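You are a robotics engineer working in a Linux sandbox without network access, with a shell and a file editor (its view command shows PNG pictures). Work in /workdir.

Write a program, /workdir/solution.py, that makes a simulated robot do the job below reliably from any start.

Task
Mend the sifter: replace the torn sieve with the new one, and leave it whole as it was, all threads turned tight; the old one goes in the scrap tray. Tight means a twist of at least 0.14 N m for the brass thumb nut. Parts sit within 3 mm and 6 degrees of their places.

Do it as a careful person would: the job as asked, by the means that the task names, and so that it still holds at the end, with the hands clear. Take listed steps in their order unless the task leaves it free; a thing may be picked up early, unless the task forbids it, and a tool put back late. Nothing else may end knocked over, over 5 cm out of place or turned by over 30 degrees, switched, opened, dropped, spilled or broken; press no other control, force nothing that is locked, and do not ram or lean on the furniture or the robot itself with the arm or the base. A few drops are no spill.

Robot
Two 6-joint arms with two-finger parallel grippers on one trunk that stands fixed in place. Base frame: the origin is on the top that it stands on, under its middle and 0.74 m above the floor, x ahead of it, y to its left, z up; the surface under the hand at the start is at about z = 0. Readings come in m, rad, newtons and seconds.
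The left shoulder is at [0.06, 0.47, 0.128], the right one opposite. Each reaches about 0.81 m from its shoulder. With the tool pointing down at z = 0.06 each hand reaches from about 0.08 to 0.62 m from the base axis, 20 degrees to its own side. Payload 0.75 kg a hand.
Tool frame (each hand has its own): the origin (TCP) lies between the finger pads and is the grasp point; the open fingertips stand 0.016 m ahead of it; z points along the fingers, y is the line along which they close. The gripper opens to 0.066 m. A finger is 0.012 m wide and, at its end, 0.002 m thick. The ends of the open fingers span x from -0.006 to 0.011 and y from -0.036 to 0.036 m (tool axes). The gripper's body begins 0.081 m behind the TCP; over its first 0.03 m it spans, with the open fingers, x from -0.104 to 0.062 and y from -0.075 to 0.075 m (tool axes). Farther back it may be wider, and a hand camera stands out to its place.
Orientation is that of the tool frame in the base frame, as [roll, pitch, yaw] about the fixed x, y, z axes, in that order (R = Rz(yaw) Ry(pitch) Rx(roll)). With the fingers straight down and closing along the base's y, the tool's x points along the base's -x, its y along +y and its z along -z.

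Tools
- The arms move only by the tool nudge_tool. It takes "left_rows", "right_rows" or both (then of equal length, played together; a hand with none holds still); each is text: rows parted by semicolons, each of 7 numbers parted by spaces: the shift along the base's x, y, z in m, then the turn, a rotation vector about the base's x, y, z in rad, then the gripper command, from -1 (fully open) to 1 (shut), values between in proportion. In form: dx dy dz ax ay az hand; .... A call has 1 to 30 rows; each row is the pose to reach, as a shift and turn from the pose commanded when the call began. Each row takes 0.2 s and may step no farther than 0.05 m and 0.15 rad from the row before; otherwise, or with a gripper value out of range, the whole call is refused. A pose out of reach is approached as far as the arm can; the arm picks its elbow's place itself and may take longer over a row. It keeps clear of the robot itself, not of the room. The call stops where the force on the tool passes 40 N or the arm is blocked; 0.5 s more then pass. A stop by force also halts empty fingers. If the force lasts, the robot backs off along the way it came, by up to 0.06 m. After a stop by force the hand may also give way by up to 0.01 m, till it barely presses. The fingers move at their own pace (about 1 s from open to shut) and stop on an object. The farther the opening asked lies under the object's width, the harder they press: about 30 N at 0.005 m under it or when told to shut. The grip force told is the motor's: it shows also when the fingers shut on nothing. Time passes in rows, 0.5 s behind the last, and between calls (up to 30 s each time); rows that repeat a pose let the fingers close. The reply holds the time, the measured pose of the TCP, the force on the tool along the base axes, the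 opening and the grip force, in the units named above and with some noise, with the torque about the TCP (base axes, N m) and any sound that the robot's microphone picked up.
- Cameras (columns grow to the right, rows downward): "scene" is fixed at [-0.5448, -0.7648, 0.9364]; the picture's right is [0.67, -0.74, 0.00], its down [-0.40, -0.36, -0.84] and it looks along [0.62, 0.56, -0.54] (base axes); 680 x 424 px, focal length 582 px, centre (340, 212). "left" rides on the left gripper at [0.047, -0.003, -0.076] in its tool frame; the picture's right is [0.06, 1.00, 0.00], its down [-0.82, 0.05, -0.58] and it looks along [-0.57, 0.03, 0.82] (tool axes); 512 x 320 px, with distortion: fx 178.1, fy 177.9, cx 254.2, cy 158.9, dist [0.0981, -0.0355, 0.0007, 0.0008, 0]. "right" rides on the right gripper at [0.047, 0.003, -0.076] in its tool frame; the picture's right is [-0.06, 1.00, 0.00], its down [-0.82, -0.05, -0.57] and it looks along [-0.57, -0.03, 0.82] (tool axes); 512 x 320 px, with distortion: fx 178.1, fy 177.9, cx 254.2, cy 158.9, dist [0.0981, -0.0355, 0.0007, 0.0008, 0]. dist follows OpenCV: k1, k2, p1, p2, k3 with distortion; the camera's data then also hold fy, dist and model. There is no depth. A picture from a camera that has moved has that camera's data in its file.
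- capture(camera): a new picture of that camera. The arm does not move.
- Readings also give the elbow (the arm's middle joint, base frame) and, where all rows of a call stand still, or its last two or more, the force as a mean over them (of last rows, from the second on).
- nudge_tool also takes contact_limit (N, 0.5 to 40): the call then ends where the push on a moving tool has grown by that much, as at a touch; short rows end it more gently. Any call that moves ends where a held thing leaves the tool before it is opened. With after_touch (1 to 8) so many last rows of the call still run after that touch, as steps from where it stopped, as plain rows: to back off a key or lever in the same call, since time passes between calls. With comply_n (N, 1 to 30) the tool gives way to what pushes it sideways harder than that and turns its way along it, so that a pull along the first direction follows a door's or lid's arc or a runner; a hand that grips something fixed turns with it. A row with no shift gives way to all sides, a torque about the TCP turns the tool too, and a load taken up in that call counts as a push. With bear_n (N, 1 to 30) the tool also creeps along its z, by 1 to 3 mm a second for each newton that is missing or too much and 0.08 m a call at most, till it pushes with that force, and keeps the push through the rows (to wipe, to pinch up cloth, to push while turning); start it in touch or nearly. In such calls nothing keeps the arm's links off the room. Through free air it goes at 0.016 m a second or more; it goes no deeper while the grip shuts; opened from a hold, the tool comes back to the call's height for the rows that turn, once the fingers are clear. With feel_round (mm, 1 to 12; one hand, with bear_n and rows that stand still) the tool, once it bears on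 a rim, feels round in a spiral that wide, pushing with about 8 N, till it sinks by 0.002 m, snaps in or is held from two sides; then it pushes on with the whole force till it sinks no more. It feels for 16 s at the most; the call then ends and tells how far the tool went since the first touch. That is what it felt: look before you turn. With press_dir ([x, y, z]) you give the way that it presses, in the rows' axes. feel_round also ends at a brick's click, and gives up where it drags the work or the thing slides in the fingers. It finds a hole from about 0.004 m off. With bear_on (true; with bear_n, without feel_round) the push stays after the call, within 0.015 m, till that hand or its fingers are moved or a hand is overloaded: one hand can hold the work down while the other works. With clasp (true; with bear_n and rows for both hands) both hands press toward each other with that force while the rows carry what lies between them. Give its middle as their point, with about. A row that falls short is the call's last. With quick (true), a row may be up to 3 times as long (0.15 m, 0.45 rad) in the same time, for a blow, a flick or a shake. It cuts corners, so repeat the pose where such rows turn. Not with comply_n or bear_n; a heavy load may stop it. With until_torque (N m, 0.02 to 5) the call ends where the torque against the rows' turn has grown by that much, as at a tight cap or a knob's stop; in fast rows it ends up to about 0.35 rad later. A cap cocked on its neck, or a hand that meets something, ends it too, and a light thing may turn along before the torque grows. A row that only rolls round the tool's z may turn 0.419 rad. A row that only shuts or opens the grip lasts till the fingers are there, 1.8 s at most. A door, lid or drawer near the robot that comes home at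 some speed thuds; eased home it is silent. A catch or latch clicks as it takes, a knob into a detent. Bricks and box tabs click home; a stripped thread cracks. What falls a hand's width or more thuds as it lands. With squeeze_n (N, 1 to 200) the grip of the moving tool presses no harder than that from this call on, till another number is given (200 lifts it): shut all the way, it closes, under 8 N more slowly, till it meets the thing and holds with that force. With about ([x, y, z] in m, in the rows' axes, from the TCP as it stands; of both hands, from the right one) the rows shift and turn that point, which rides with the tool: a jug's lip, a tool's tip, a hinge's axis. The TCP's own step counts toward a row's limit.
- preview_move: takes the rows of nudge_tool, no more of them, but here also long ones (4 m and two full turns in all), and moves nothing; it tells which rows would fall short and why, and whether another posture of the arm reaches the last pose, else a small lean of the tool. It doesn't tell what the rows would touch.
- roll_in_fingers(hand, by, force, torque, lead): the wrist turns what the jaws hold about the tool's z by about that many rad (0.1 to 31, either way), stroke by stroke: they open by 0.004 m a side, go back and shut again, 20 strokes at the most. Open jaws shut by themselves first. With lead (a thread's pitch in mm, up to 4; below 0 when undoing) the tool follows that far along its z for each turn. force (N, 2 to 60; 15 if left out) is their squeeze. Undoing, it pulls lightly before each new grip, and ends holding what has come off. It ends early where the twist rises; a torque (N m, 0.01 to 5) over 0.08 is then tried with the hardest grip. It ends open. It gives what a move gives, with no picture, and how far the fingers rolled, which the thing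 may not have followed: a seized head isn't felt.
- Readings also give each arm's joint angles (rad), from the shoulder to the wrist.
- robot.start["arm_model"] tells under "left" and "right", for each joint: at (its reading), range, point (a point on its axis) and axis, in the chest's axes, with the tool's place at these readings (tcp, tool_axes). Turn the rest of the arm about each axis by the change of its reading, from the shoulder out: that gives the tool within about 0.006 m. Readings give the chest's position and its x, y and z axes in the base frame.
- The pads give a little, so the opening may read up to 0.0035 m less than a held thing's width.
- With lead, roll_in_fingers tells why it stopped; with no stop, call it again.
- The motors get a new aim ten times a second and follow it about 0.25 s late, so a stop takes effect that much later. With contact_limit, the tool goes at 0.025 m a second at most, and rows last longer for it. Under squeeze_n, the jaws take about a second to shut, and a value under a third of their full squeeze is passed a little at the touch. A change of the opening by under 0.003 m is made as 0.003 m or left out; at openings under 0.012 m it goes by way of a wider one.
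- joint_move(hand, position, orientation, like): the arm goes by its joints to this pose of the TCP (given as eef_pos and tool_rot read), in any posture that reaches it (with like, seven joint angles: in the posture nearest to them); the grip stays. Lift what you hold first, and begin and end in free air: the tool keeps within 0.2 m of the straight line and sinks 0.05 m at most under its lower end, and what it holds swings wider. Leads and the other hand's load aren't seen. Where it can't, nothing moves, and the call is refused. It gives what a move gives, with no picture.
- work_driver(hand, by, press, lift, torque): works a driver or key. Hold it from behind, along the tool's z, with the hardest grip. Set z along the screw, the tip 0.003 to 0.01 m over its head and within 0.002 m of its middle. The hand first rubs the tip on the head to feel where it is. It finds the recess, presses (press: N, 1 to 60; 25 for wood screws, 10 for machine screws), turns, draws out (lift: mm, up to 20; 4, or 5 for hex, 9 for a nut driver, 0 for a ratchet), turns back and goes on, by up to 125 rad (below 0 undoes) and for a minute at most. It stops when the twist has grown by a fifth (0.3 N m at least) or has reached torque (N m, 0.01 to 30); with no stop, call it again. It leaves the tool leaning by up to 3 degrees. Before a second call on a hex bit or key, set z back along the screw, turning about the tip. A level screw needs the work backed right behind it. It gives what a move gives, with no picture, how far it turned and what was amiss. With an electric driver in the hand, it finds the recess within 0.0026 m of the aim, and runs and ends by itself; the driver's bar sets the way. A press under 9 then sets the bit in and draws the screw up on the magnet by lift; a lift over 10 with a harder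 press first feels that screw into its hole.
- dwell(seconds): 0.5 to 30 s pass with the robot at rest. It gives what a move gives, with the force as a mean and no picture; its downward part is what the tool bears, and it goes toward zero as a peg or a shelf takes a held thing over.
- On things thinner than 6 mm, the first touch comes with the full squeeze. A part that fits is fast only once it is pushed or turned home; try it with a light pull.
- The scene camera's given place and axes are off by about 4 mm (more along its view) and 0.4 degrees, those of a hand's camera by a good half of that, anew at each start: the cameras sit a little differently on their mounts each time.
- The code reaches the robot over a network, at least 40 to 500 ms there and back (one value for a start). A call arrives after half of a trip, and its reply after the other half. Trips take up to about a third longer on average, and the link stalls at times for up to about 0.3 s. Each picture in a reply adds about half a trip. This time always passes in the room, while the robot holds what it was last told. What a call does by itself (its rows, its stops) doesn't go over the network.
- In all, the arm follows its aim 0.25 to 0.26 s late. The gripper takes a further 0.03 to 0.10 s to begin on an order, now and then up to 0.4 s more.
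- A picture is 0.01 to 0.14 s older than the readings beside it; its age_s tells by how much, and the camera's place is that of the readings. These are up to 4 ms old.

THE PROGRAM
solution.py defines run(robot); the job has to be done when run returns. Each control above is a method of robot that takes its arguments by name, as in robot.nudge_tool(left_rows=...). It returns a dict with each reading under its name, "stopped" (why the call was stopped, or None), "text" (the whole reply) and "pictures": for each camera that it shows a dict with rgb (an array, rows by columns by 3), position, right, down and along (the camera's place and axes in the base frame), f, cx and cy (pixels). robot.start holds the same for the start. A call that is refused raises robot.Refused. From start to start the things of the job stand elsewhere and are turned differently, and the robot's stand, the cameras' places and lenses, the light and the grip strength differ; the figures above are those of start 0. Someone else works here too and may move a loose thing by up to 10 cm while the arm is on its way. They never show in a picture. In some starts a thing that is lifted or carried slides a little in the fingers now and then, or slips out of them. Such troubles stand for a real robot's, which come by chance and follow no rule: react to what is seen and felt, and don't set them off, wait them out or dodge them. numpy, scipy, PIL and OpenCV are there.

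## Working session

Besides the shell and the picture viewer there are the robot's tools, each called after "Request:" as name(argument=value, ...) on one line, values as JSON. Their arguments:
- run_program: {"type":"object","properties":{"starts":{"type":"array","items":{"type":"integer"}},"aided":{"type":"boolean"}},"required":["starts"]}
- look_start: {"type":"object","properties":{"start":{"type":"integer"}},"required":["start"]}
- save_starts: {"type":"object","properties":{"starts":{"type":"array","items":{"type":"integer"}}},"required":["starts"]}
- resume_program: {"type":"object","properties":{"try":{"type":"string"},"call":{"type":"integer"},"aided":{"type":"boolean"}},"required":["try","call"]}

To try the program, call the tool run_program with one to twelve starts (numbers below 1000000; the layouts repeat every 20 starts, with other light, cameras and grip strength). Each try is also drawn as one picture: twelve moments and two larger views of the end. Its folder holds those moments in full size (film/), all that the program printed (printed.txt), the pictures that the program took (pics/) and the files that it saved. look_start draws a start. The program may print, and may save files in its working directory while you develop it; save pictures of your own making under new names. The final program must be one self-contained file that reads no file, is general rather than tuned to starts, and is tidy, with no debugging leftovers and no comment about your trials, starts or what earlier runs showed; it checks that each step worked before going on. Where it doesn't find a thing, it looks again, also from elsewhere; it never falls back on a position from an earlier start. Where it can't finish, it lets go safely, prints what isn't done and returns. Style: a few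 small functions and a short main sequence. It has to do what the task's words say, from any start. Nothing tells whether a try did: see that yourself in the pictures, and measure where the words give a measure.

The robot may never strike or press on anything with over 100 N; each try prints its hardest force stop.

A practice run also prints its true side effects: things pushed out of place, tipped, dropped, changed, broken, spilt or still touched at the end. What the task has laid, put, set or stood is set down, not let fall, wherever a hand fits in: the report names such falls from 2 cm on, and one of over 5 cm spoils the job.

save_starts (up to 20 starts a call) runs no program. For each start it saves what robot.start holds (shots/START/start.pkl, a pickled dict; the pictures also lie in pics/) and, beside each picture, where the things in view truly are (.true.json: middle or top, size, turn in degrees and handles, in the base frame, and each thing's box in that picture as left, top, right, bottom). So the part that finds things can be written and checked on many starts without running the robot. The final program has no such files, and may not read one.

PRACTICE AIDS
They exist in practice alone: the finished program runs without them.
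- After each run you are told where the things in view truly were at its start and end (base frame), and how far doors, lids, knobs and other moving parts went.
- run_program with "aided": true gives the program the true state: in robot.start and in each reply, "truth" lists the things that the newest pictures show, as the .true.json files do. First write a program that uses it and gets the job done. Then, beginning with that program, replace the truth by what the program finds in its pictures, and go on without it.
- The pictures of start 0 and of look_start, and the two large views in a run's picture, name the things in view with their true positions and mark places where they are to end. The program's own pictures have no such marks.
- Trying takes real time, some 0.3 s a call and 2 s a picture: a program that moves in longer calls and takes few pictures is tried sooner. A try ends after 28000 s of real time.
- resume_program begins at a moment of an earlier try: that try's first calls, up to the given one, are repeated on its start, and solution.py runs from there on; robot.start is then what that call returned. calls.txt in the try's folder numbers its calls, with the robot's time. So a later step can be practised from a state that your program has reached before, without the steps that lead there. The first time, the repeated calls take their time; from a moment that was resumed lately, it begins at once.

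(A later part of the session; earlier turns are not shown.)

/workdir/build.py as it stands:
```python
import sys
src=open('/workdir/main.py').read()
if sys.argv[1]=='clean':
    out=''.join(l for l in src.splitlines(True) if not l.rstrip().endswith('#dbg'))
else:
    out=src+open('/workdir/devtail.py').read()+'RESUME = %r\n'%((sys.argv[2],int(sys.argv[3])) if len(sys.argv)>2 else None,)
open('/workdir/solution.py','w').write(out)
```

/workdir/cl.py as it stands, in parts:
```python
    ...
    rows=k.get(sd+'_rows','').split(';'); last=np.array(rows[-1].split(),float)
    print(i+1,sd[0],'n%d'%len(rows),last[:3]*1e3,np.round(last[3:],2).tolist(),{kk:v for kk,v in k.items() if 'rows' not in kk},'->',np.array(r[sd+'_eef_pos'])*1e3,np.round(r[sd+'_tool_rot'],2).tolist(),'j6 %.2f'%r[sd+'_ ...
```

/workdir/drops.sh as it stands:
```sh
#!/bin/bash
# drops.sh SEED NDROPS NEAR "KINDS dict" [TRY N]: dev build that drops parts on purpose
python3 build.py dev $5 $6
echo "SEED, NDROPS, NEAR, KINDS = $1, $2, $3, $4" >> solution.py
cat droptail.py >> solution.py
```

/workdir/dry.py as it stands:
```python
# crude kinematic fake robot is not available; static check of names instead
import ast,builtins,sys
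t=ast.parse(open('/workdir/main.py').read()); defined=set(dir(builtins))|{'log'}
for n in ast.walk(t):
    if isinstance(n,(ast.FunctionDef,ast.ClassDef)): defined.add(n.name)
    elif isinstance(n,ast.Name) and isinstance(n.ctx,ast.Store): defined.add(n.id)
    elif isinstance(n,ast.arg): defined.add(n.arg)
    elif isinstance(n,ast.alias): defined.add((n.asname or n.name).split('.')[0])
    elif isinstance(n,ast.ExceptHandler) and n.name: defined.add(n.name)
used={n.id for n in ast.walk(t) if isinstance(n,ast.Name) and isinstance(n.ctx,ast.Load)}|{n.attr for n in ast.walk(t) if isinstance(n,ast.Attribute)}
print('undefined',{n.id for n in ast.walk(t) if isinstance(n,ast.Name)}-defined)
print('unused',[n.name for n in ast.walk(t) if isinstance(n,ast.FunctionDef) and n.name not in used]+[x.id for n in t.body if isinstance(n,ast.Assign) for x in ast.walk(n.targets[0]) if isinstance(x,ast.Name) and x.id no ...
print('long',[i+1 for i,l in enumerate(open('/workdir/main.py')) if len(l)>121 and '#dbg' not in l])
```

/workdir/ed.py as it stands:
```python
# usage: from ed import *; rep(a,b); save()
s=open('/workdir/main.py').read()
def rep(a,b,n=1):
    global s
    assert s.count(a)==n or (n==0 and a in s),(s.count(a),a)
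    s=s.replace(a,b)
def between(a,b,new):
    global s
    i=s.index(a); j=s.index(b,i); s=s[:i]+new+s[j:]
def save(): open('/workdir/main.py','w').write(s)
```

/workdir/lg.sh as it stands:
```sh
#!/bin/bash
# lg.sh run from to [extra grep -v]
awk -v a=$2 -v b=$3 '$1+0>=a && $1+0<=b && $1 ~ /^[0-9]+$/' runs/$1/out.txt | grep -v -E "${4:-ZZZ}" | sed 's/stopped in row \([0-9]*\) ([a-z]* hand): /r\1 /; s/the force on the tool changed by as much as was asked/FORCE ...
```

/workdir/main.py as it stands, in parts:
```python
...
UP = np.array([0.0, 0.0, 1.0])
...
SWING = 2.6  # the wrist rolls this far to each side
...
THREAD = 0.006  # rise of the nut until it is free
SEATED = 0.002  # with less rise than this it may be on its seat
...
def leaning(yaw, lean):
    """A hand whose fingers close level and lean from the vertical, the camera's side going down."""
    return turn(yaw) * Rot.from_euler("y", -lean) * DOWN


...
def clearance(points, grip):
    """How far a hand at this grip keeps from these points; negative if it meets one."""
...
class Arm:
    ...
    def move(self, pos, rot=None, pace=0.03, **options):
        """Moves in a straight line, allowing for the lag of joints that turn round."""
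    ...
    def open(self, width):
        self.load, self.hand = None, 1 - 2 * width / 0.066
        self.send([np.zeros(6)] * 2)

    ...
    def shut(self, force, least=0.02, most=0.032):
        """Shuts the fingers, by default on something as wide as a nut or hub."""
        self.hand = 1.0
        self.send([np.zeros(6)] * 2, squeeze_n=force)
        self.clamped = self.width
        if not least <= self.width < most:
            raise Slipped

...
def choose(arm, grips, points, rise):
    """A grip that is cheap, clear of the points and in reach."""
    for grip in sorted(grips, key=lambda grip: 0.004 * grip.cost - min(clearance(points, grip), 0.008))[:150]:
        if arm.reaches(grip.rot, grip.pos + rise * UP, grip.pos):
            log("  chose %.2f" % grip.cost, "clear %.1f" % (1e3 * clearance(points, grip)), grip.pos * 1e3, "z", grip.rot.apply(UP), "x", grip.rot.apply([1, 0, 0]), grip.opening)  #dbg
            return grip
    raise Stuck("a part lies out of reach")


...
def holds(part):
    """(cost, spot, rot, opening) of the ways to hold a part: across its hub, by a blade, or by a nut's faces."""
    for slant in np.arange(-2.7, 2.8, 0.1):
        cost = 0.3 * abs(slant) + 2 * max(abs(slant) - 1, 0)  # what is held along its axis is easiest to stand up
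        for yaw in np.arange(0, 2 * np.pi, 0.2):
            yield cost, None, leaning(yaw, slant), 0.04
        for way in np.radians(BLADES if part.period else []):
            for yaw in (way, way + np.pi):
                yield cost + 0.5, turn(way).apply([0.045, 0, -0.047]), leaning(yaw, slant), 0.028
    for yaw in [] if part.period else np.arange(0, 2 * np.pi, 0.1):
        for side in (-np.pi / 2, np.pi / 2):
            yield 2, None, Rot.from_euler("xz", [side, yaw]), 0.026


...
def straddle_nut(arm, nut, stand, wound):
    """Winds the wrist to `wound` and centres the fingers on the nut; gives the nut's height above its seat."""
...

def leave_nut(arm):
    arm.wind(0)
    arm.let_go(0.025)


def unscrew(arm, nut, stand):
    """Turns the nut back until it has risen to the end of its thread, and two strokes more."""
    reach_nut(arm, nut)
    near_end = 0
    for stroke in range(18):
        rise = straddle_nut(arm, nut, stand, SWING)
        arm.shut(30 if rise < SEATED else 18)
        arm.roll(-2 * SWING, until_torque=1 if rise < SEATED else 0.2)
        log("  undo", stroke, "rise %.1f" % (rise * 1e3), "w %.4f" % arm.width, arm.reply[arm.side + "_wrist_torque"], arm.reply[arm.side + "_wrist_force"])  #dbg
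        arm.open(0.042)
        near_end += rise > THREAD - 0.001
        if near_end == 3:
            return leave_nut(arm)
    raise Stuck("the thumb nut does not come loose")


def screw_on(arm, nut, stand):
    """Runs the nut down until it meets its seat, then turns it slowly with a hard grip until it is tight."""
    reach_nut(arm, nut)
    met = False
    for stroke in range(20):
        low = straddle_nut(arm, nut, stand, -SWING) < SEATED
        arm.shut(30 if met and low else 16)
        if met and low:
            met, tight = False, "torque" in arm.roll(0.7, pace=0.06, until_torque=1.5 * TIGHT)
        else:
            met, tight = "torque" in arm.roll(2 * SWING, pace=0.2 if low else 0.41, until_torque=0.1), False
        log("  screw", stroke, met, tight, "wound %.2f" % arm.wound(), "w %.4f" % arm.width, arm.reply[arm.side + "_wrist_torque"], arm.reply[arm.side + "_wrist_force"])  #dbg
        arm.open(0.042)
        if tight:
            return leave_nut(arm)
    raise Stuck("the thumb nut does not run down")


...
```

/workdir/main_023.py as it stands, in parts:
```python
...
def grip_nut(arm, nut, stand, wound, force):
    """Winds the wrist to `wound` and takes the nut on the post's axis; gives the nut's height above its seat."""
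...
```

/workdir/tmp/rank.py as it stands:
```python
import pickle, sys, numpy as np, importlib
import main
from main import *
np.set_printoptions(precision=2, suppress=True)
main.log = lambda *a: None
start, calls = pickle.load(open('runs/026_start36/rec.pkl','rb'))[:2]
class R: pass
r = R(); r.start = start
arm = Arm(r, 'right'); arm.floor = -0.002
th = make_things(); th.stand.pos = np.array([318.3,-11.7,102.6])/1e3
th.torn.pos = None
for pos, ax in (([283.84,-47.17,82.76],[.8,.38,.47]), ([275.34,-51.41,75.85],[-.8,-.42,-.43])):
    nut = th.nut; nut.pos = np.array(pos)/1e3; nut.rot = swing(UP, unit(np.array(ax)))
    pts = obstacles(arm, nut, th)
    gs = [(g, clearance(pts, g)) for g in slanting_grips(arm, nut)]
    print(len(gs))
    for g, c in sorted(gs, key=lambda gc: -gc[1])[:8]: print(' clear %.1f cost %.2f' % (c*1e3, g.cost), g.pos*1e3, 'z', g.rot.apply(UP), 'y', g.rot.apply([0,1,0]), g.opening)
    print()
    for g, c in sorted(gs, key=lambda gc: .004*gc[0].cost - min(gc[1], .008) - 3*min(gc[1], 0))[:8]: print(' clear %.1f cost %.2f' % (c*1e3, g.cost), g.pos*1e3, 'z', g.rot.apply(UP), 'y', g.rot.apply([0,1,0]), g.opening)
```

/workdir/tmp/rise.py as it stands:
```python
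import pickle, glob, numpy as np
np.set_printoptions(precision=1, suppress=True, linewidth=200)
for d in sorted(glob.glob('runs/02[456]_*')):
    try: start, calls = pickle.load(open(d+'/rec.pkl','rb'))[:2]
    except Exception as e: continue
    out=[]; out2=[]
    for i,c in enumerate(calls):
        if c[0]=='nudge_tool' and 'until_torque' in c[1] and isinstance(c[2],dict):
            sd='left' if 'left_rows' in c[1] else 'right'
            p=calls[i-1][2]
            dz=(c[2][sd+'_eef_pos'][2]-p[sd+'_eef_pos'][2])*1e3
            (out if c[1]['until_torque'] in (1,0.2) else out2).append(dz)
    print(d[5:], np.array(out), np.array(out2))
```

```bash
cd /workdir && python3 - <<'E'
from ed import *
rep('''def leave_nut(arm):''', '''def grip_nut(arm, force, rise):
    """Grips the nut. Near the end of its thread the hand bears on it, so as not to lift it off unawares."""
    arm.shut(force)
    if rise > THREAD - 0.0015:
        arm.move(arm.pos - 0.003 * UP)


def leave_nut(arm):''')
rep('''        arm.shut(30 if rise < SEATED else 18)
''', '''        grip_nut(arm, 30 if rise < SEATED else 18, rise)
''')
rep('''        low = straddle_nut(arm, nut, stand, -SWING) < SEATED
        arm.shut(30 if met and low else 16)
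''', '''        rise = straddle_nut(arm, nut, stand, -SWING)
        low = rise < SEATED
        grip_nut(arm, 30 if met and low else 16, rise)
''')
rep('''    for grip in sorted(grips, key=lambda grip: 0.004 * grip.cost - min(clearance(points, grip), 0.008))[:150]:
''', '''    def rank(grip):
        return grip.cost + np.interp(clearance(points, grip), [-0.01, 0, 0.008], [10, 2, 0])

    for grip in sorted(grips, key=rank)[:150]:
''')
rep('''            yield cost, None, leaning(yaw, slant), 0.04
''', '''            yield cost, None, leaning(yaw, slant), 0.04
            yield cost + 0.8, None, leaning(yaw, slant), 0.035
''')
save()
E
python3 dry.py; python3 tmp/rank.py | head -22
```

```text
undefined set()
unused ['run', '__init__', '__init__']
long []
870
 clear 1.8 cost 1.82 [279.86 -43.03  92.16] z [-0.23 -0.5  -0.83] y [ 0.12 -0.86  0.49] 0.035
 clear 1.2 cost 1.75 [283.48 -43.26  90.66] z [-0.04 -0.46 -0.89] y [-0.16  0.88 -0.44] 0.035
 clear 0.9 cost 1.02 [279.86 -43.03  92.16] z [-0.23 -0.5  -0.83] y [ 0.12 -0.86  0.49] 0.04
 clear 0.9 cost 1.75 [284.61 -43.28  90.22] z [-0.14 -0.47 -0.87] y [-0.16  0.88 -0.44] 0.035
 clear 0.8 cost 1.88 [283.34 -42.01  91.22] z [-0.02 -0.59 -0.81] y [-0.04  0.81 -0.59] 0.035
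 clear 0.7 cost 1.83 [278.66 -43.2   91.77] z [-0.13 -0.5  -0.85] y [ 0.12 -0.86  0.49] 0.035
 clear 0.6 cost 1.70 [284.71 -43.75  90.44] z [-0.15 -0.41 -0.9 ] y [-0.21  0.9  -0.38] 0.035
 clear 0.4 cost 1.03 [278.66 -43.2   91.77] z [-0.13 -0.5  -0.85] y [ 0.12 -0.86  0.49] 0.04

 clear 0.9 cost 1.02 [279.86 -43.03  92.16] z [-0.23 -0.5  -0.83] y [ 0.12 -0.86  0.49] 0.04
 clear 0.4 cost 1.03 [278.66 -43.2   91.77] z [-0.13 -0.5  -0.85] y [ 0.12 -0.86  0.49] 0.04
 clear 1.8 cost 1.82 [279.86 -43.03  92.16] z [-0.23 -0.5  -0.83] y [ 0.12 -0.86  0.49] 0.035
 clear -0.4 cost 1.00 [280.22 -44.79  91.92] z [-0.25 -0.39 -0.89] y [ 0.24 -0.91  0.33] 0.04
 clear 1.2 cost 1.75 [283.48 -43.26  90.66] z [-0.04 -0.46 -0.89] y [-0.16  0.88 -0.44] 0.035
 clear 0.9 cost 1.75 [284.61 -43.28  90.22] z [-0.14 -0.47 -0.87] y [-0.16  0.88 -0.44] 0.035
 clear 0.6 cost 1.70 [284.71 -43.75  90.44] z [-0.15 -0.41 -0.9 ] y [-0.21  0.9  -0.38] 0.035
 clear 0.1 cost 1.59 [283.98 -45.15  91.35] z [-0.09 -0.25 -0.96] y [-0.31  0.93 -0.21] 0.035
729
 clear 1.6 cost 5.15 [278.64 -43.44  89.87] z [-0.2  -0.52 -0.83] y [ 0.18 -0.85  0.49] 0.035
 clear 1.1 cost 4.78 [283.39 -43.41  87.68] z [-0.11 -0.48 -0.87] y [-0.22  0.87 -0.45] 0.035
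 clear 0.9 cost 4.53 [282.27 -43.46  87.98] z [-0.02 -0.46 -0.89] y [-0.22  0.87 -0.45] 0.035
```

```bash
cd /workdir && sed -i 's/sorted(grips, key=rank)\[:150\]/sorted(grips, key=rank)[:400]/' main.py && ./drops.sh 14 1 0.5 "{('take_off','thumb nut'):2,('put_on','thumb nut'):2,('put_on','new sieve'):1.5}"
```

```text
(no output)
```

Request:
run_program(starts=[36,11,41,42,43,44,45,46,47,40,50,52], aided=true)

```text
start 36: the program ran to its end; ended at 746 s after 483 calls; force stops 0; side effects: none; picture: runs/027_start36/film.png
truly, at the start (base frame, m): new sieve middle [0.334, 0.214, 0.02], turned 14.0 degrees; yellow sweeper middle [0.315, -0.008, 0.104], turned -90.0 degrees; brass thumb nut middle [0.315, -0.01, 0.132], turned -90.0 degrees; torn sieve middle [0.315, -0.01, 0.084], turned -90.0 degrees; scrap tray top [0.32, -0.23, 0.004], turned -90.0 degrees; sifter stand middle [0.315, -0.01, 0.068], turned -90.0 degrees; scrap tray middle [0.32, -0.23, 0.015], turned -90.0 degrees; filling nozzle middle [0.261, 0.354, 0.025], turned -65.0 degrees; leaflet middle [0.594, -0.03, 0.133], turned -96.0 degrees; black push cap middle [0.375, 0.365, 0.011], turned -90.0 degrees; pump barrel middle [0.255, 0.45, 0.043], turned -90.0 degrees
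truly, at the end (base frame, m): new sieve middle [0.316, -0.01, 0.084], turned 22.0 degrees; yellow sweeper middle [0.315, -0.008, 0.104], turned -90.0 degrees; brass thumb nut middle [0.315, -0.01, 0.132], turned 70.0 degrees; torn sieve middle [0.32, -0.232, 0.024], turned -93.0 degrees; scrap tray top [0.32, -0.23, 0.004], turned -90.0 degrees; filling nozzle middle [0.261, 0.354, 0.025], turned -65.0 degrees; pump barrel middle [0.255, 0.45, 0.043], turned -90.0 degrees; scrap tray middle [0.32, -0.23, 0.015], turned -90.0 degrees; black push cap middle [0.375, 0.365, 0.011], turned -90.0 degrees; white piston middle [0.375, 0.45, 0.059], turned -90.0 degrees; sifter stand middle [0.315, -0.01, 0.068], turned -90.0 degrees

start 11: the program ran to its end; ended at 1376 s after 710 calls; force stops 0; side effects: none; picture: runs/027_start11/film.png
truly, at the start (base frame, m): new sieve middle [0.375, 0.188, 0.02], turned -8.0 degrees; yellow sweeper middle [0.315, -0.008, 0.104], turned -90.0 degrees; brass thumb nut middle [0.315, -0.01, 0.132], turned -90.0 degrees; torn sieve middle [0.315, -0.01, 0.084], turned -90.0 degrees; scrap tray top [0.32, -0.23, 0.004], turned -90.0 degrees; sifter stand middle [0.315, -0.01, 0.068], turned -90.0 degrees; scrap tray middle [0.32, -0.23, 0.015], turned -90.0 degrees; filling nozzle middle [0.261, 0.354, 0.025], turned -65.0 degrees; black push cap middle [0.375, 0.365, 0.011], turned -90.0 degrees; leaflet middle [0.606, -0.018, 0.133], turned -91.0 degrees; pump barrel middle [0.255, 0.45, 0.043], turned -90.0 degrees; white piston middle [0.375, 0.45, 0.059], turned -90.0 degrees
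truly, at the end (base frame, m): new sieve middle [0.315, -0.01, 0.084], turned -9.0 degrees; yellow sweeper middle [0.313, -0.009, 0.104], turned -10.0 degrees; brass thumb nut middle [0.315, -0.01, 0.132], turned 25.0 degrees; torn sieve middle [0.322, -0.228, 0.024], turned -91.0 degrees; scrap tray top [0.32, -0.23, 0.004], turned -90.0 degrees; filling nozzle middle [0.261, 0.354, 0.025], turned -65.0 degrees; pump barrel middle [0.255, 0.45, 0.043], turned -90.0 degrees; scrap tray middle [0.32, -0.23, 0.015], turned -90.0 degrees; black push cap middle [0.375, 0.365, 0.011], turned -90.0 degrees; white piston middle [0.375, 0.45, 0.059], turned -90.0 degrees; sifter stand middle [0.315, -0.01, 0.068], turned -90.0 degrees; valve holder middle [0.23, 0.64, 0.009], turned -90.0 degrees

start 41: the program ran to its end; ended at 657 s after 454 calls; force stops 0; side effects: none; picture: runs/027_start41/film.png
truly, at the start (base frame, m): new sieve middle [0.295, 0.126, 0.02], turned -94.0 degrees; yellow sweeper middle [0.265, -0.058, 0.104], turned -90.0 degrees; brass thumb nut middle [0.265, -0.06, 0.132], turned -90.0 degrees; torn sieve middle [0.265, -0.06, 0.084], turned -90.0 degrees; scrap tray top [0.27, -0.28, 0.004], turned -90.0 degrees; sifter stand middle [0.265, -0.06, 0.068], turned -90.0 degrees; scrap tray middle [0.27, -0.28, 0.015], turned -90.0 degrees; leaflet middle [0.529, 0.029, 0.133], turned -76.0 degrees; filling nozzle middle [0.211, 0.304, 0.025], turned -65.0 degrees; black push cap middle [0.325, 0.315, 0.011], turned -90.0 degrees; white piston middle [0.325, 0.4, 0.059], turned -90.0 degrees; pump barrel middle [0.205, 0.4, 0.043], turned -90.0 degrees
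truly, at the end (base frame, m): new sieve middle [0.265, -0.06, 0.084], turned -94.0 degrees; yellow sweeper middle [0.265, -0.058, 0.104], turned -90.0 degrees; brass thumb nut middle [0.265, -0.06, 0.132], turned 33.0 degrees; torn sieve middle [0.273, -0.272, 0.024], turned -87.0 degrees; scrap tray top [0.27, -0.28, 0.004], turned -90.0 degrees; filling nozzle middle [0.211, 0.304, 0.025], turned -65.0 degrees; scrap tray middle [0.27, -0.28, 0.015], turned -90.0 degrees; black push cap middle [0.325, 0.315, 0.011], turned -90.0 degrees; sifter stand middle [0.265, -0.06, 0.068], turned -90.0 degrees

start 42: the program ran to its end; ended at 942 s after 617 calls; force stops 0; side effects: none; picture: runs/027_start42/film.png
truly, at the start (base frame, m): new sieve middle [0.265, 0.253, 0.02], turned 15.0 degrees; yellow sweeper middle [0.315, 0.042, 0.104], turned -90.0 degrees; brass thumb nut middle [0.315, 0.04, 0.132], turned -90.0 degrees; torn sieve middle [0.315, 0.04, 0.084], turned -90.0 degrees; scrap tray top [0.32, -0.18, 0.004], turned -90.0 degrees; sifter stand middle [0.315, 0.04, 0.068], turned -90.0 degrees; scrap tray middle [0.32, -0.18, 0.015], turned -90.0 degrees; filling nozzle middle [0.261, 0.404, 0.025], turned -65.0 degrees; black push cap middle [0.375, 0.415, 0.011], turned -90.0 degrees; leaflet middle [0.608, -0.05, 0.133], turned -90.0 degrees; pump barrel middle [0.255, 0.5, 0.043], turned -90.0 degrees; white piston middle [0.375, 0.5, 0.059], turned -90.0 degrees
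truly, at the end (base frame, m): new sieve middle [0.315, 0.04, 0.084], turned 22.0 degrees; yellow sweeper middle [0.316, 0.042, 0.104], turned -90.0 degrees; brass thumb nut middle [0.315, 0.04, 0.132], turned 56.0 degrees; torn sieve middle [0.327, -0.182, 0.024], turned -95.0 degrees; scrap tray top [0.32, -0.18, 0.004], turned -90.0 degrees; filling nozzle middle [0.261, 0.404, 0.025], turned -65.0 degrees; scrap tray middle [0.32, -0.18, 0.015], turned -90.0 degrees; pump barrel middle [0.255, 0.5, 0.043], turned -90.0 degrees; black push cap middle [0.375, 0.415, 0.011], turned -90.0 degrees; white piston middle [0.375, 0.5, 0.059], turned -90.0 degrees; sifter stand middle [0.315, 0.04, 0.068], turned -90.0 degrees

start 43: the program ran to its end; ended at 931 s after 551 calls; force stops 0; side effects: none; picture: runs/027_start43/film.png
truly, at the start (base frame, m): new sieve middle [0.408, 0.204, 0.02], turned -111.0 degrees; yellow sweeper middle [0.315, -0.008, 0.104], turned -90.0 degrees; brass thumb nut middle [0.315, -0.01, 0.132], turned -90.0 degrees; torn sieve middle [0.315, -0.01, 0.084], turned -90.0 degrees; scrap tray top [0.32, -0.23, 0.004], turned -90.0 degrees; sifter stand middle [0.315, -0.01, 0.068], turned -90.0 degrees; scrap tray middle [0.32, -0.23, 0.015], turned -90.0 degrees; filling nozzle middle [0.261, 0.354, 0.025], turned -65.0 degrees; leaflet middle [0.595, -0.142, 0.133], turned -96.0 degrees; black push cap middle [0.375, 0.365, 0.011], turned -90.0 degrees; pump barrel middle [0.255, 0.45, 0.043], turned -90.0 degrees; white piston middle [0.375, 0.45, 0.059], turned -90.0 degrees
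truly, at the end (base frame, m): new sieve middle [0.315, -0.009, 0.084], turned -112.0 degrees; yellow sweeper middle [0.315, -0.008, 0.104], turned -98.0 degrees; brass thumb nut middle [0.315, -0.01, 0.132], turned 34.0 degrees; torn sieve middle [0.32, -0.233, 0.024], turned -91.0 degrees; scrap tray top [0.32, -0.23, 0.004], turned -90.0 degrees; filling nozzle middle [0.261, 0.354, 0.025], turned -65.0 degrees; pump barrel middle [0.255, 0.45, 0.043], turned -90.0 degrees; scrap tray middle [0.32, -0.23, 0.015], turned -90.0 degrees; black push cap middle [0.375, 0.365, 0.011], turned -90.0 degrees; white piston middle [0.375, 0.45, 0.059], turned -90.0 degrees; sifter stand middle [0.315, -0.01, 0.068], turned -90.0 degrees; valve holder middle [0.23, 0.64, 0.009], turned -90.0 degrees

start 44: the program ran to its end; ended at 855 s after 575 calls; force stops 11, the hardest at 51 N; side effects: none; picture: runs/027_start44/film.png
truly, at the start (base frame, m): new sieve middle [0.208, 0.228, 0.02], turned 10.0 degrees; yellow sweeper middle [0.315, 0.042, 0.104], turned -90.0 degrees; brass thumb nut middle [0.315, 0.04, 0.132], turned -90.0 degrees; torn sieve middle [0.315, 0.04, 0.084], turned -90.0 degrees; scrap tray top [0.32, -0.18, 0.004], turned -90.0 degrees; sifter stand middle [0.315, 0.04, 0.068], turned -90.0 degrees; scrap tray middle [0.32, -0.18, 0.015], turned -90.0 degrees; filling nozzle middle [0.261, 0.404, 0.025], turned -65.0 degrees; leaflet middle [0.568, 0.024, 0.133], turned -85.0 degrees; black push cap middle [0.375, 0.415, 0.011], turned -90.0 degrees; pump barrel middle [0.255, 0.5, 0.043], turned -90.0 degrees; white piston middle [0.375, 0.5, 0.059], turned -90.0 degrees
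truly, at the end (base frame, m): new sieve middle [0.315, 0.04, 0.084], turned 11.0 degrees; yellow sweeper middle [0.314, 0.042, 0.104], turned -90.0 degrees; brass thumb nut middle [0.209, 0.12, 0.007], turned 25.0 degrees; torn sieve middle [0.324, -0.179, 0.024], turned -90.0 degrees; scrap tray top [0.32, -0.18, 0.004], turned -90.0 degrees; filling nozzle middle [0.261, 0.404, 0.025], turned -65.0 degrees; scrap tray middle [0.32, -0.18, 0.015], turned -90.0 degrees; pump barrel middle [0.255, 0.5, 0.043], turned -90.0 degrees; black push cap middle [0.375, 0.415, 0.011], turned -90.0 degrees; sifter stand middle [0.315, 0.04, 0.068], turned -90.0 degrees
Stopped: the thumb nut could not be brought to its place
Not done: the thumb nut is not back on the post and tight

start 45: the program ran to its end; ended at 808 s after 562 calls; force stops 0; side effects: none; picture: runs/027_start45/film.png
truly, at the start (base frame, m): new sieve middle [0.289, 0.226, 0.02], turned 2.0 degrees; yellow sweeper middle [0.315, -0.008, 0.104], turned -90.0 degrees; brass thumb nut middle [0.315, -0.01, 0.132], turned -90.0 degrees; torn sieve middle [0.315, -0.01, 0.084], turned -90.0 degrees; scrap tray top [0.32, -0.23, 0.004], turned -90.0 degrees; sifter stand middle [0.315, -0.01, 0.068], turned -90.0 degrees; scrap tray middle [0.32, -0.23, 0.015], turned -90.0 degrees; filling nozzle middle [0.261, 0.354, 0.025], turned -65.0 degrees; black push cap middle [0.375, 0.365, 0.011], turned -90.0 degrees; leaflet middle [0.613, 0.047, 0.133], turned -87.0 degrees; pump barrel middle [0.255, 0.45, 0.043], turned -90.0 degrees; white piston middle [0.375, 0.45, 0.059], turned -90.0 degrees
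truly, at the end (base frame, m): new sieve middle [0.315, -0.01, 0.084], turned 18.0 degrees; yellow sweeper middle [0.315, -0.009, 0.104], turned -90.0 degrees; brass thumb nut middle [0.315, -0.01, 0.132], turned 29.0 degrees; torn sieve middle [0.322, -0.225, 0.024], turned -95.0 degrees; scrap tray top [0.32, -0.23, 0.004], turned -90.0 degrees; filling nozzle middle [0.261, 0.354, 0.025], turned -65.0 degrees; pump barrel middle [0.255, 0.45, 0.043], turned -90.0 degrees; scrap tray middle [0.32, -0.23, 0.015], turned -90.0 degrees; black push cap middle [0.375, 0.365, 0.011], turned -90.0 degrees; white piston middle [0.375, 0.45, 0.059], turned -90.0 degrees; sifter stand middle [0.315, -0.01, 0.068], turned -90.0 degrees

start 46: the program ran to its end; ended at 825 s after 536 calls; force stops 0; side effects: none; picture: runs/027_start46/film.png
truly, at the start (base frame, m): new sieve middle [0.238, 0.199, 0.02], turned 140.0 degrees; yellow sweeper middle [0.265, -0.008, 0.104], turned -90.0 degrees; brass thumb nut middle [0.265, -0.01, 0.132], turned -90.0 degrees; torn sieve middle [0.265, -0.01, 0.084], turned -90.0 degrees; scrap tray top [0.27, -0.23, 0.004], turned -90.0 degrees; sifter stand middle [0.265, -0.01, 0.068], turned -90.0 degrees; scrap tray middle [0.27, -0.23, 0.015], turned -90.0 degrees; leaflet middle [0.547, -0.085, 0.133], turned -81.0 degrees; filling nozzle middle [0.211, 0.354, 0.025], turned -65.0 degrees; black push cap middle [0.325, 0.365, 0.011], turned -90.0 degrees
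truly, at the end (base frame, m): new sieve middle [0.264, -0.01, 0.084], turned 157.0 degrees; yellow sweeper middle [0.265, -0.008, 0.104], turned -89.0 degrees; brass thumb nut middle [0.265, -0.01, 0.132], turned 2.0 degrees; torn sieve middle [0.273, -0.228, 0.024], turned -91.0 degrees; scrap tray top [0.27, -0.23, 0.004], turned -90.0 degrees; filling nozzle middle [0.211, 0.354, 0.025], turned -65.0 degrees; scrap tray middle [0.27, -0.23, 0.015], turned -90.0 degrees; black push cap middle [0.325, 0.365, 0.011], turned -90.0 degrees; sifter stand middle [0.265, -0.01, 0.068], turned -90.0 degrees

start 47: the program ran to its end; ended at 785 s after 485 calls; force stops 0; side effects: none; picture: runs/027_start47/film.png
truly, at the start (base frame, m): new sieve middle [0.29, 0.154, 0.02], turned 47.0 degrees; yellow sweeper middle [0.315, -0.058, 0.104], turned -90.0 degrees; brass thumb nut middle [0.315, -0.06, 0.132], turned -90.0 degrees; torn sieve middle [0.315, -0.06, 0.084], turned -90.0 degrees; scrap tray top [0.32, -0.28, 0.004], turned -90.0 degrees; sifter stand middle [0.315, -0.06, 0.068], turned -90.0 degrees; scrap tray middle [0.32, -0.28, 0.015], turned -90.0 degrees; leaflet middle [0.557, 0.008, 0.133], turned -85.0 degrees; filling nozzle middle [0.261, 0.304, 0.025], turned -65.0 degrees; black push cap middle [0.375, 0.315, 0.011], turned -90.0 degrees; pump barrel middle [0.255, 0.4, 0.043], turned -90.0 degrees; white piston middle [0.375, 0.4, 0.059], turned -90.0 degrees
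truly, at the end (base frame, m): new sieve middle [0.315, -0.06, 0.084], turned 50.0 degrees; yellow sweeper middle [0.315, -0.057, 0.104], turned -91.0 degrees; brass thumb nut middle [0.315, -0.06, 0.132], turned 52.0 degrees; torn sieve middle [0.317, -0.276, 0.024], turned -90.0 degrees; scrap tray top [0.32, -0.28, 0.004], turned -90.0 degrees; filling nozzle middle [0.261, 0.304, 0.025], turned -65.0 degrees; pump barrel middle [0.255, 0.4, 0.043], turned -90.0 degrees; scrap tray middle [0.32, -0.28, 0.015], turned -90.0 degrees; white piston middle [0.375, 0.4, 0.059], turned -90.0 degrees; black push cap middle [0.375, 0.315, 0.011], turned -90.0 degrees; sifter stand middle [0.315, -0.06, 0.068], turned -90.0 degrees; valve holder middle [0.23, 0.59, 0.009], turned -90.0 degrees; filler base middle [0.345, 0.59, 0.035], turned -90.0 degrees

start 40: the program ran to its end; ended at 560 s after 304 calls; force stops 0; side effects: none; picture: runs/027_start40/film.png
truly, at the start (base frame, m): new sieve middle [0.241, 0.305, 0.02], turned 139.0 degrees; yellow sweeper middle [0.315, 0.092, 0.104], turned -90.0 degrees; brass thumb nut middle [0.315, 0.09, 0.132], turned -90.0 degrees; torn sieve middle [0.315, 0.09, 0.084], turned -90.0 degrees; scrap tray top [0.32, -0.13, 0.004], turned -90.0 degrees; sifter stand middle [0.315, 0.09, 0.068], turned -90.0 degrees; filling nozzle middle [0.261, 0.454, 0.025], turned -65.0 degrees; leaflet middle [0.533, 0.085, 0.133], turned -90.0 degrees; black push cap middle [0.375, 0.465, 0.011], turned -90.0 degrees; pump barrel middle [0.255, 0.55, 0.043], turned -90.0 degrees; gift box left inner wall middle [0.195, -0.761, 0.001], turned to 0.0 degrees (shut 90.0, open 0.0); white piston middle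 [0.375, 0.55, 0.059], turned -90.0 degrees
truly, at the end (base frame, m): new sieve middle [0.121, 0.161, 0.024], turned -3.0 degrees; yellow sweeper middle [0.082, 0.155, 0.034], turned -78.0 degrees; brass thumb nut middle [0.063, 0.247, 0.007], turned -21.0 degrees; torn sieve middle [0.323, -0.13, 0.024], turned -91.0 degrees; scrap tray top [0.32, -0.13, 0.004], turned -90.0 degrees; filling nozzle middle [0.261, 0.454, 0.025], turned -65.0 degrees; scrap tray middle [0.32, -0.13, 0.015], turned -90.0 degrees; sifter stand middle [0.315, 0.09, 0.068], turned -90.0 degrees; pump barrel middle [0.255, 0.55, 0.043], turned -90.0 degrees; black push cap middle [0.375, 0.465, 0.011], turned -90.0 degrees; white piston middle [0.375, 0.55, 0.059], turned -90.0 degrees; leaflet middle [0.533, 0.085, 0.133], turned -90.0 degrees
truly, parts that move: gift box left inner wall turns from 90 (shut) to 0 (open) degrees: 0 at the start, 0 to 0 on the way, 0 at the end
Stopped: the new sieve was not found
Not done: the thumb nut is not back on the post and tight
Not done: the sweeper is not back on the new sieve
Not done: the new sieve is not in the sifter

start 50: the program ran to its end; ended at 687 s after 478 calls; force stops 0; side effects: none; picture: runs/027_start50/film.png
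truly, at the start (base frame, m): new sieve middle [0.286, 0.196, 0.02], turned 112.0 degrees; yellow sweeper middle [0.315, -0.008, 0.104], turned -90.0 degrees; brass thumb nut middle [0.315, -0.01, 0.132], turned -90.0 degrees; torn sieve middle [0.315, -0.01, 0.084], turned -90.0 degrees; scrap tray top [0.32, -0.23, 0.004], turned -90.0 degrees; sifter stand middle [0.315, -0.01, 0.068], turned -90.0 degrees; scrap tray middle [0.32, -0.23, 0.015], turned -90.0 degrees; filling nozzle middle [0.261, 0.354, 0.025], turned -65.0 degrees; leaflet middle [0.609, -0.048, 0.133], turned -95.0 degrees; black push cap middle [0.375, 0.365, 0.011], turned -90.0 degrees; pump barrel middle [0.255, 0.45, 0.043], turned -90.0 degrees
truly, at the end (base frame, m): new sieve middle [0.315, -0.01, 0.084], turned 115.0 degrees; yellow sweeper middle [0.315, -0.008, 0.104], turned -91.0 degrees; brass thumb nut middle [0.315, -0.01, 0.132], turned 67.0 degrees; torn sieve middle [0.319, -0.229, 0.024], turned -90.0 degrees; scrap tray top [0.32, -0.23, 0.004], turned -90.0 degrees; filling nozzle middle [0.261, 0.354, 0.025], turned -65.0 degrees; pump barrel middle [0.255, 0.45, 0.043], turned -90.0 degrees; scrap tray middle [0.32, -0.23, 0.015], turned -90.0 degrees; black push cap middle [0.375, 0.365, 0.011], turned -90.0 degrees; white piston middle [0.375, 0.45, 0.059], turned -90.0 degrees; sifter stand middle [0.315, -0.01, 0.068], turned -90.0 degrees

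start 52: the program ran to its end; ended at 1452 s after 931 calls; force stops 0; side effects: none; picture: runs/027_start52/film.png
truly, at the start (base frame, m): new sieve middle [0.346, 0.169, 0.02], turned -83.0 degrees; yellow sweeper middle [0.315, -0.008, 0.104], turned -90.0 degrees; brass thumb nut middle [0.315, -0.01, 0.132], turned -90.0 degrees; torn sieve middle [0.315, -0.01, 0.084], turned -90.0 degrees; scrap tray top [0.32, -0.23, 0.004], turned -90.0 degrees; sifter stand middle [0.315, -0.01, 0.068], turned -90.0 degrees; scrap tray middle [0.32, -0.23, 0.015], turned -90.0 degrees; leaflet middle [0.572, -0.131, 0.133], turned -80.0 degrees; filling nozzle middle [0.261, 0.354, 0.025], turned -65.0 degrees; black push cap middle [0.375, 0.365, 0.011], turned -90.0 degrees
truly, at the end (base frame, m): new sieve middle [0.315, -0.01, 0.084], turned -80.0 degrees; yellow sweeper middle [0.315, -0.008, 0.104], turned -90.0 degrees; brass thumb nut middle [0.315, -0.01, 0.132], turned 6.0 degrees; torn sieve middle [0.318, -0.228, 0.024], turned -91.0 degrees; scrap tray top [0.32, -0.23, 0.004], turned -90.0 degrees; filling nozzle middle [0.261, 0.354, 0.025], turned -65.0 degrees; pump barrel middle [0.255, 0.45, 0.043], turned -90.0 degrees; scrap tray middle [0.32, -0.23, 0.015], turned -90.0 degrees; black push cap middle [0.375, 0.365, 0.011], turned -90.0 degrees; white piston middle [0.375, 0.45, 0.059], turned -90.0 degrees; sifter stand middle [0.315, -0.01, 0.068], turned -90.0 degrees
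```

```bash
cd /workdir; for s in 36 11 41 42 43 44 45 46 47 40 50 52; do echo "== $s"; grep -E "PLAN|DROP|SLIPPED|lifted" runs/027_start$s/out.txt | cut -c1-100; done; sed -i "s/02\[456\]_/027_/" tmp/rise.py; python3 tmp/rise.py
```

```text
== 36
  0     0 PLAN {('take_off', 'thumb nut'): 0.07214524044691888}
143   239 DROP thumb nut 0.085
144   241 SLIPPED thumb nut [236.5 -87.9 196.3]
== 11
  0     0 PLAN {('put_on', 'thumb nut'): 0.39110056490584627}
336   618 DROP thumb nut 0.409
337   621 SLIPPED thumb nut [291.4 -20.4 185.2]
366   673   lifted q 0.80 w 0.0253
468   895 SLIPPED thumb nut [  56.5 -265.9   88.6]
560  1102   lifted q 0.80 w 0.0253
== 41
  0     0 PLAN {('put_on', 'new sieve'): 0.1099536790762698}
238   361 DROP new sieve 0.111
239   363 SLIPPED new sieve [ 300.9  124.1  185.4]
== 42
  0     0 PLAN {('take_off', 'thumb nut'): 0.20732550020778542}
129   199 DROP thumb nut 0.227
130   201 SLIPPED thumb nut [ 108.9  201.7  201.8]
144   220 DROP forced flip
158   243 SLIPPED thumb nut [ 191.5  134.1   90.7]
186   287   lifted q 0.82 w 0.0270
283   474   lifted q 0.52 w 0.0255
== 43
  0     0 PLAN {('take_off', 'thumb nut'): 0.12469657874311835}
131   242 DROP thumb nut 0.131
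132   244 SLIPPED thumb nut [ 189.1 -121.3  197.3]
228   401   lifted q 0.71 w 0.0252
== 44
  0     0 PLAN {('put_on', 'thumb nut'): 0.3757516504189258}
313   520 DROP thumb nut 0.392
314   522 SLIPPED thumb nut [ 290.8   53.1  181. ]
342   562 SLIPPED thumb nut [ 205.1  119.8   30. ]
365   591 SLIPPED thumb nut [ 206.1  117.4   30.4]
388   619 SLIPPED thumb nut [ 204.5  119.3   30.2]
410   646 SLIPPED thumb nut [ 204.3  118.9   29.2]
432   673 SLIPPED thumb nut [ 206.3  119.2   28.2]
454   700 SLIPPED thumb nut [ 205.1  119.8   29.6]
477   729 SLIPPED thumb nut [ 205.4  118.8   29.8]
499   757 SLIPPED thumb nut [ 203.6  119.4   29.3]
522   785 SLIPPED thumb nut [ 206.4  119.    29.2]
545   813 SLIPPED thumb nut [ 204.   119.5   29.6]
568   842 SLIPPED thumb nut [ 203.8  120.    29.5]
== 45
  0     0 PLAN {('put_on', 'thumb nut'): 0.13796407613887252}
210   313 SLIPPED torn sieve [ 309.9    0.3  219.2]
275   417 SLIPPED new sieve [ 287.9  225.3  217.4]
411   592 DROP thumb nut 0.151
412   594 SLIPPED thumb nut [  61.2 -236.2  197.8]
== 46
  0     0 PLAN {('put_on', 'thumb nut'): 0.11218287713373892}
346   536 DROP thumb nut 0.122
347   537 SLIPPED thumb nut [  59.4 -235.6   86. ]
361   557 DROP forced flip
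382   580 SLIPPED thumb nut [  33.3 -266.8   34.5]
401   614 SLIPPED thumb nut [  56.7 -243.    86.3]
== 47
  0     0 PLAN {('put_on', 'thumb nut'): 0.1601018451939493}
351   568 DROP thumb nut 0.168
352   571 SLIPPED thumb nut [  61.7 -234.2  199. ]
== 40
  0     0 PLAN {('put_on', 'new sieve'): 0.3829147255161973}
237   402 DROP new sieve 0.403
238   404 SLIPPED new sieve [ 236.9   82.8  205.4]
== 50
  0     0 PLAN {('put_on', 'thumb nut'): 0.23192316449894002}
325   472 DROP thumb nut 0.243
326   474 SLIPPED thumb nut [ 166.5 -144.8  186.5]
== 52
  0     0 PLAN {('take_off', 'thumb nut'): 0.16223184174577096}
146   253 DROP thumb nut 0.190
147   255 SLIPPED thumb nut [ 146.8 -161.9  199.9]
176   298 SLIPPED sweeper [316.6  -6.1 237.9]
417   482   lifted q 0.60 w 0.0030
517   709   lifted q 0.82 w 0.0270
646   924 SLIPPED sweeper [  86.8 -140.3  173.6]
727  1121   lifted q 0.82 w 0.0270
027_start11 [0.9 0.4 0.3 0.8 0.8 0.7 0.6 0.3] [-1.3 -5.4 -2.5 -0.9  2.4 -1.4 -0.7 -0.5  0.2]
027_start36 [0.9 0.8 0.8 0.3 1.  0.8 0.6 2.6 1.8] [-0.5 -2.  -2.  -0.4 -0.4  1.7  0.2 -0.3  0. ]
027_start40 [ 0.3  0.5 -0.1  0.8  0.1  0.4 -0.3  2.5 -0.3  0. ] []
027_start41 [ 0.4  0.7  0.9  0.5  0.7 -0.1  0.8  0.1 -0.3] [-0.6 -0.6 -0.9 -1.1 -0.1 -0.2  0.1  0.  -0.3]
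027_start42 [ 0.9  0.3  0.6  0.5  0.9  0.5  0.7  0.2  0.  -0.4] [-0.9 -1.1 -0.9 -0.8 -0.3 -0.7 -0.4 -0.4  0.1]
027_start43 [0.6 0.9 0.5 0.6 0.6 0.4 0.5 0.  0.2] [-0.4 -0.5 -0.8 -0.4 -0.7 -0.8 -1.1 -0.3  0. ]
027_start44 [ 0.5  0.7  1.1  0.6 -0.2  0.9  0.1  0.4  0.2] []
027_start45 [ 0.9  0.9  0.4  1.2  0.5  0.5  0.4  0.4 -0.7] [-1.1 -2.8 -1.3 -1.2 -0.7 -1.2 -0.7 -0.3  0.1]
027_start46 [ 1.   1.2  0.9  0.8  0.6  0.1  0.4  0.3 -0.5] [-0.3 -1.3 -0.8  0.1 -0.6 -0.1 -1.2 -0.2 -0.1]
027_start47 [0.9 0.7 0.6 0.5 0.9 0.  0.4 0.  0.1] [-0.4 -1.3 -3.6 -1.2 -1.6 -1.3 -0.7 -0.3  0. ]
027_start50 [ 1.   0.3  0.8  0.7  1.4  0.1 -1.1  0.5 -0.3] [-1.3 -2.2 -0.7 -0.9 -1.4 -0.9 -0.8 -0.5  0.2]
027_start52 [0.5 1.  0.3 0.9 0.5 0.5 0.8 0.4 0. ] [-0.7 -0.2 -0.1  0.7  6.4  0.2  1.4 -0.7 -0.6  0. ]
```

```bash
cd /workdir && python3 - <<'E'
import pickle, numpy as np
for run in ('027_start11','027_start43'):
    start, calls = pickle.load(open(f'runs/{run}/rec.pkl','rb'))[:2]
    last=None; print(run)
    for i,c in enumerate(calls):
        r=c[2]
        if isinstance(r,dict):
            for t in r.get('truth') or []:
                if 'sweeper' in t['name']:
                    cur=(np.round(np.array(t['centre'])*1e3).tolist(), t.get('yaw'))
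                    if cur!=last and i>250: print(' ',i+1, cur)
                    last=cur
E
```

```text
027_start11
  284 ([95.0, -143.0, 34.0], -93.0)
  286 ([93.0, -144.0, 208.0], -93.0)
  288 ([313.0, -7.0, 200.0], -89.0)
  289 ([314.0, -7.0, 200.0], -89.0)
  290 ([316.0, -7.0, 198.0], -89.0)
  291 ([313.0, -9.0, 158.0], -89.0)
  292 ([314.0, -6.0, 158.0], -89.0)
  293 ([312.0, -10.0, 161.0], -89.0)
  294 ([313.0, -7.0, 159.0], -89.0)
  296 ([314.0, -6.0, 160.0], -89.0)
  297 ([315.0, -8.0, 159.0], -89.0)
  298 ([316.0, -6.0, 159.0], -90.0)
  299 ([314.0, -9.0, 159.0], -89.0)
  300 ([315.0, -8.0, 159.0], -89.0)
  301 ([315.0, -8.0, 138.0], -90.0)
  302 ([315.0, -8.0, 137.0], -90.0)
  304 ([315.0, -9.0, 129.0], -90.0)
  308 ([314.0, -9.0, 129.0], -90.0)
  309 ([316.0, -8.0, 129.0], -89.0)
  310 ([315.0, -10.0, 128.0], -89.0)
  311 ([315.0, -8.0, 129.0], -89.0)
  312 ([315.0, -8.0, 107.0], -90.0)
  314 ([315.0, -8.0, 104.0], -90.0)
  681 ([314.0, -8.0, 104.0], -85.0)
  682 ([313.0, -10.0, 104.0], -21.0)
  684 ([313.0, -9.0, 104.0], -10.0)
027_start43
  379 ([92.0, -138.0, 34.0], -94.0)
  381 ([86.0, -140.0, 210.0], -91.0)
  383 ([318.0, -6.0, 203.0], -89.0)
  385 ([315.0, -6.0, 199.0], -89.0)
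  386 ([315.0, -9.0, 160.0], -90.0)
  389 ([315.0, -7.0, 159.0], -90.0)
  390 ([315.0, -8.0, 141.0], -90.0)
  393 ([314.0, -8.0, 129.0], -90.0)
  397 ([315.0, -8.0, 129.0], -90.0)
  398 ([315.0, -8.0, 105.0], -91.0)
  400 ([315.0, -9.0, 104.0], -91.0)
  534 ([315.0, -8.0, 104.0], -98.0)
```

```bash
cd /workdir && sed -i 's/    print(i+1,sd/    if c[0]!="nudge_tool": continue\n    print(i+1,sd/' cl.py; cat cl.py; python3 cl.py 027_start11 640 700 nut | cut -c1-220; ./lg.sh 027_start11 640 710 | grep -E "screw|on post|trimmed|wobble" | cut -c1-150
```

```text
import pickle,sys,numpy as np
np.set_printoptions(suppress=True,precision=1,linewidth=220)
run,a,b=sys.argv[1],int(sys.argv[2]),int(sys.argv[3])
s,c=pickle.load(open(f'/workdir/runs/{run}/rec.pkl','rb'))
for i in range(a-1,min(b,len(c))):
    n,k,r=c[i]
    if n=='capture':
        print(i+1,'cap',*['%s %s y%s t%s'%(t['name'].split()[-1],np.round(np.array(t['centre'])*1e3,1).tolist(),t['yaw'],t['tilt']) for t in r.get('truth') or [] if any(w in t['name'] for w in sys.argv[4:])]); continue
    sd='left' if 'left_rows' in k else 'right'
    rows=k.get(sd+'_rows','').split(';'); last=np.array(rows[-1].split(),float)
    if c[0]!="nudge_tool": continue
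    print(i+1,sd[0],'n%d'%len(rows),last[:3]*1e3,np.round(last[3:],2).tolist(),{kk:v for kk,v in k.items() if 'rows' not in kk},'->',np.array(r[sd+'_eef_pos'])*1e3,np.round(r[sd+'_tool_rot'],2).tolist(),'j6 %.2f'%r[sd+'_joint angles'][6],'w%.1f'%(r[sd+'_width']*1e3),r[sd+'_wrist_force'],(r['stopped'] or '')[:60])
648 cap nut [315.0, -10.0, 135.0] y-141.0 t0
659 cap nut [315.0, -10.0, 134.0] y-67.0 t0
666 cap nut [315.0, -10.0, 134.0] y-15.0 t0
674 cap nut [315.0, -10.0, 133.0] y50.0 t0
685 cap nut [315.0, -10.0, 132.0] y114.0 t0
694 cap nut [315.0, -10.0, 132.0] y42.0 t0
642 1240 trimmed [0.48 -0.84 -0.8 ]
645 1247 screw 2 False False wound 2.59 w 0.0264 [-0.06, 0.11, 0.02] [2.8, 2.3, 4.5]
647 1252 wobble [-4.8 -3.52 -0.08] -5.2
648 1252 on post? thumb nut q 0.94 s 0.50 [-0.01 -0.66 3.85] -0.0
654 1261 trimmed [0.07 0.05 0.2 ]
656 1268 screw 3 False False wound 2.60 w 0.0255 [-0.09, 0.16, 0.05] [2.6, 6.1, 5.7]
658 1273 wobble [-5.64 4.4 -0.28] -5.2
659 1273 on post? thumb nut q 0.95 s 0.50 [-0.14 -0.63 2.77] -0.0
661 1277 trimmed [-0.1 0.48 -0.03]
663 1283 screw 4 False False wound 2.60 w 0.0258 [0.0, 0.08, 0.09] [3.4, 6.8, -2.9]
665 1288 wobble [0.68 9.28 -0.02] -5.2
666 1288 on post? thumb nut q 0.94 s 0.50 [-0.31 -0.72 1.52] -0.0
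669 1293 trimmed [-0.1 0.24 1.23]
671 1302 screw 5 False False wound 2.60 w 0.0274 [-0.02, 0.1, 0.08] [1.7, 3.7, 1.5]
673 1307 wobble [-3.54 3.43 -0.16] -5.2
674 1307 on post? thumb nut q 0.96 s 0.50 [0. -0.66 1.26] -0.0
680 1316 trimmed [-0.3 0.75 5.6 ]
682 1325 screw 6 False False wound 2.60 w 0.0255 [-0.05, 0.15, 0.07] [1.8, 1.7, 3.2]
684 1330 wobble [1.06 5.9 -0.08] -5.2
685 1330 on post? thumb nut q 0.86 s 0.50 [0.16 -0.47 0.82] -0.0
689 1336 trimmed [-0.65 0.62 -0.54]
691 1342 screw 7 True False wound -1.14 w 0.0272 [0.11, -0.08, -0.15] [-0.3, 0.3, -0.4]
693 1345 wobble [-0.22 -16.46 0.16] -1.5
694 1345 on post? thumb nut q 0.89 s 0.50 [-0.22 -0.65 -0.29] -0.0
699 1353 trimmed [-0.32 0.03 -5.97]
701 1359 screw 8 False True wound -2.14 w 0.0251 [0.0, 0.02, -0.11] [-0.4, 0.6, 0.3]
703 1362 wobble [11.41 -26.91 0.8 ] 2.1
```

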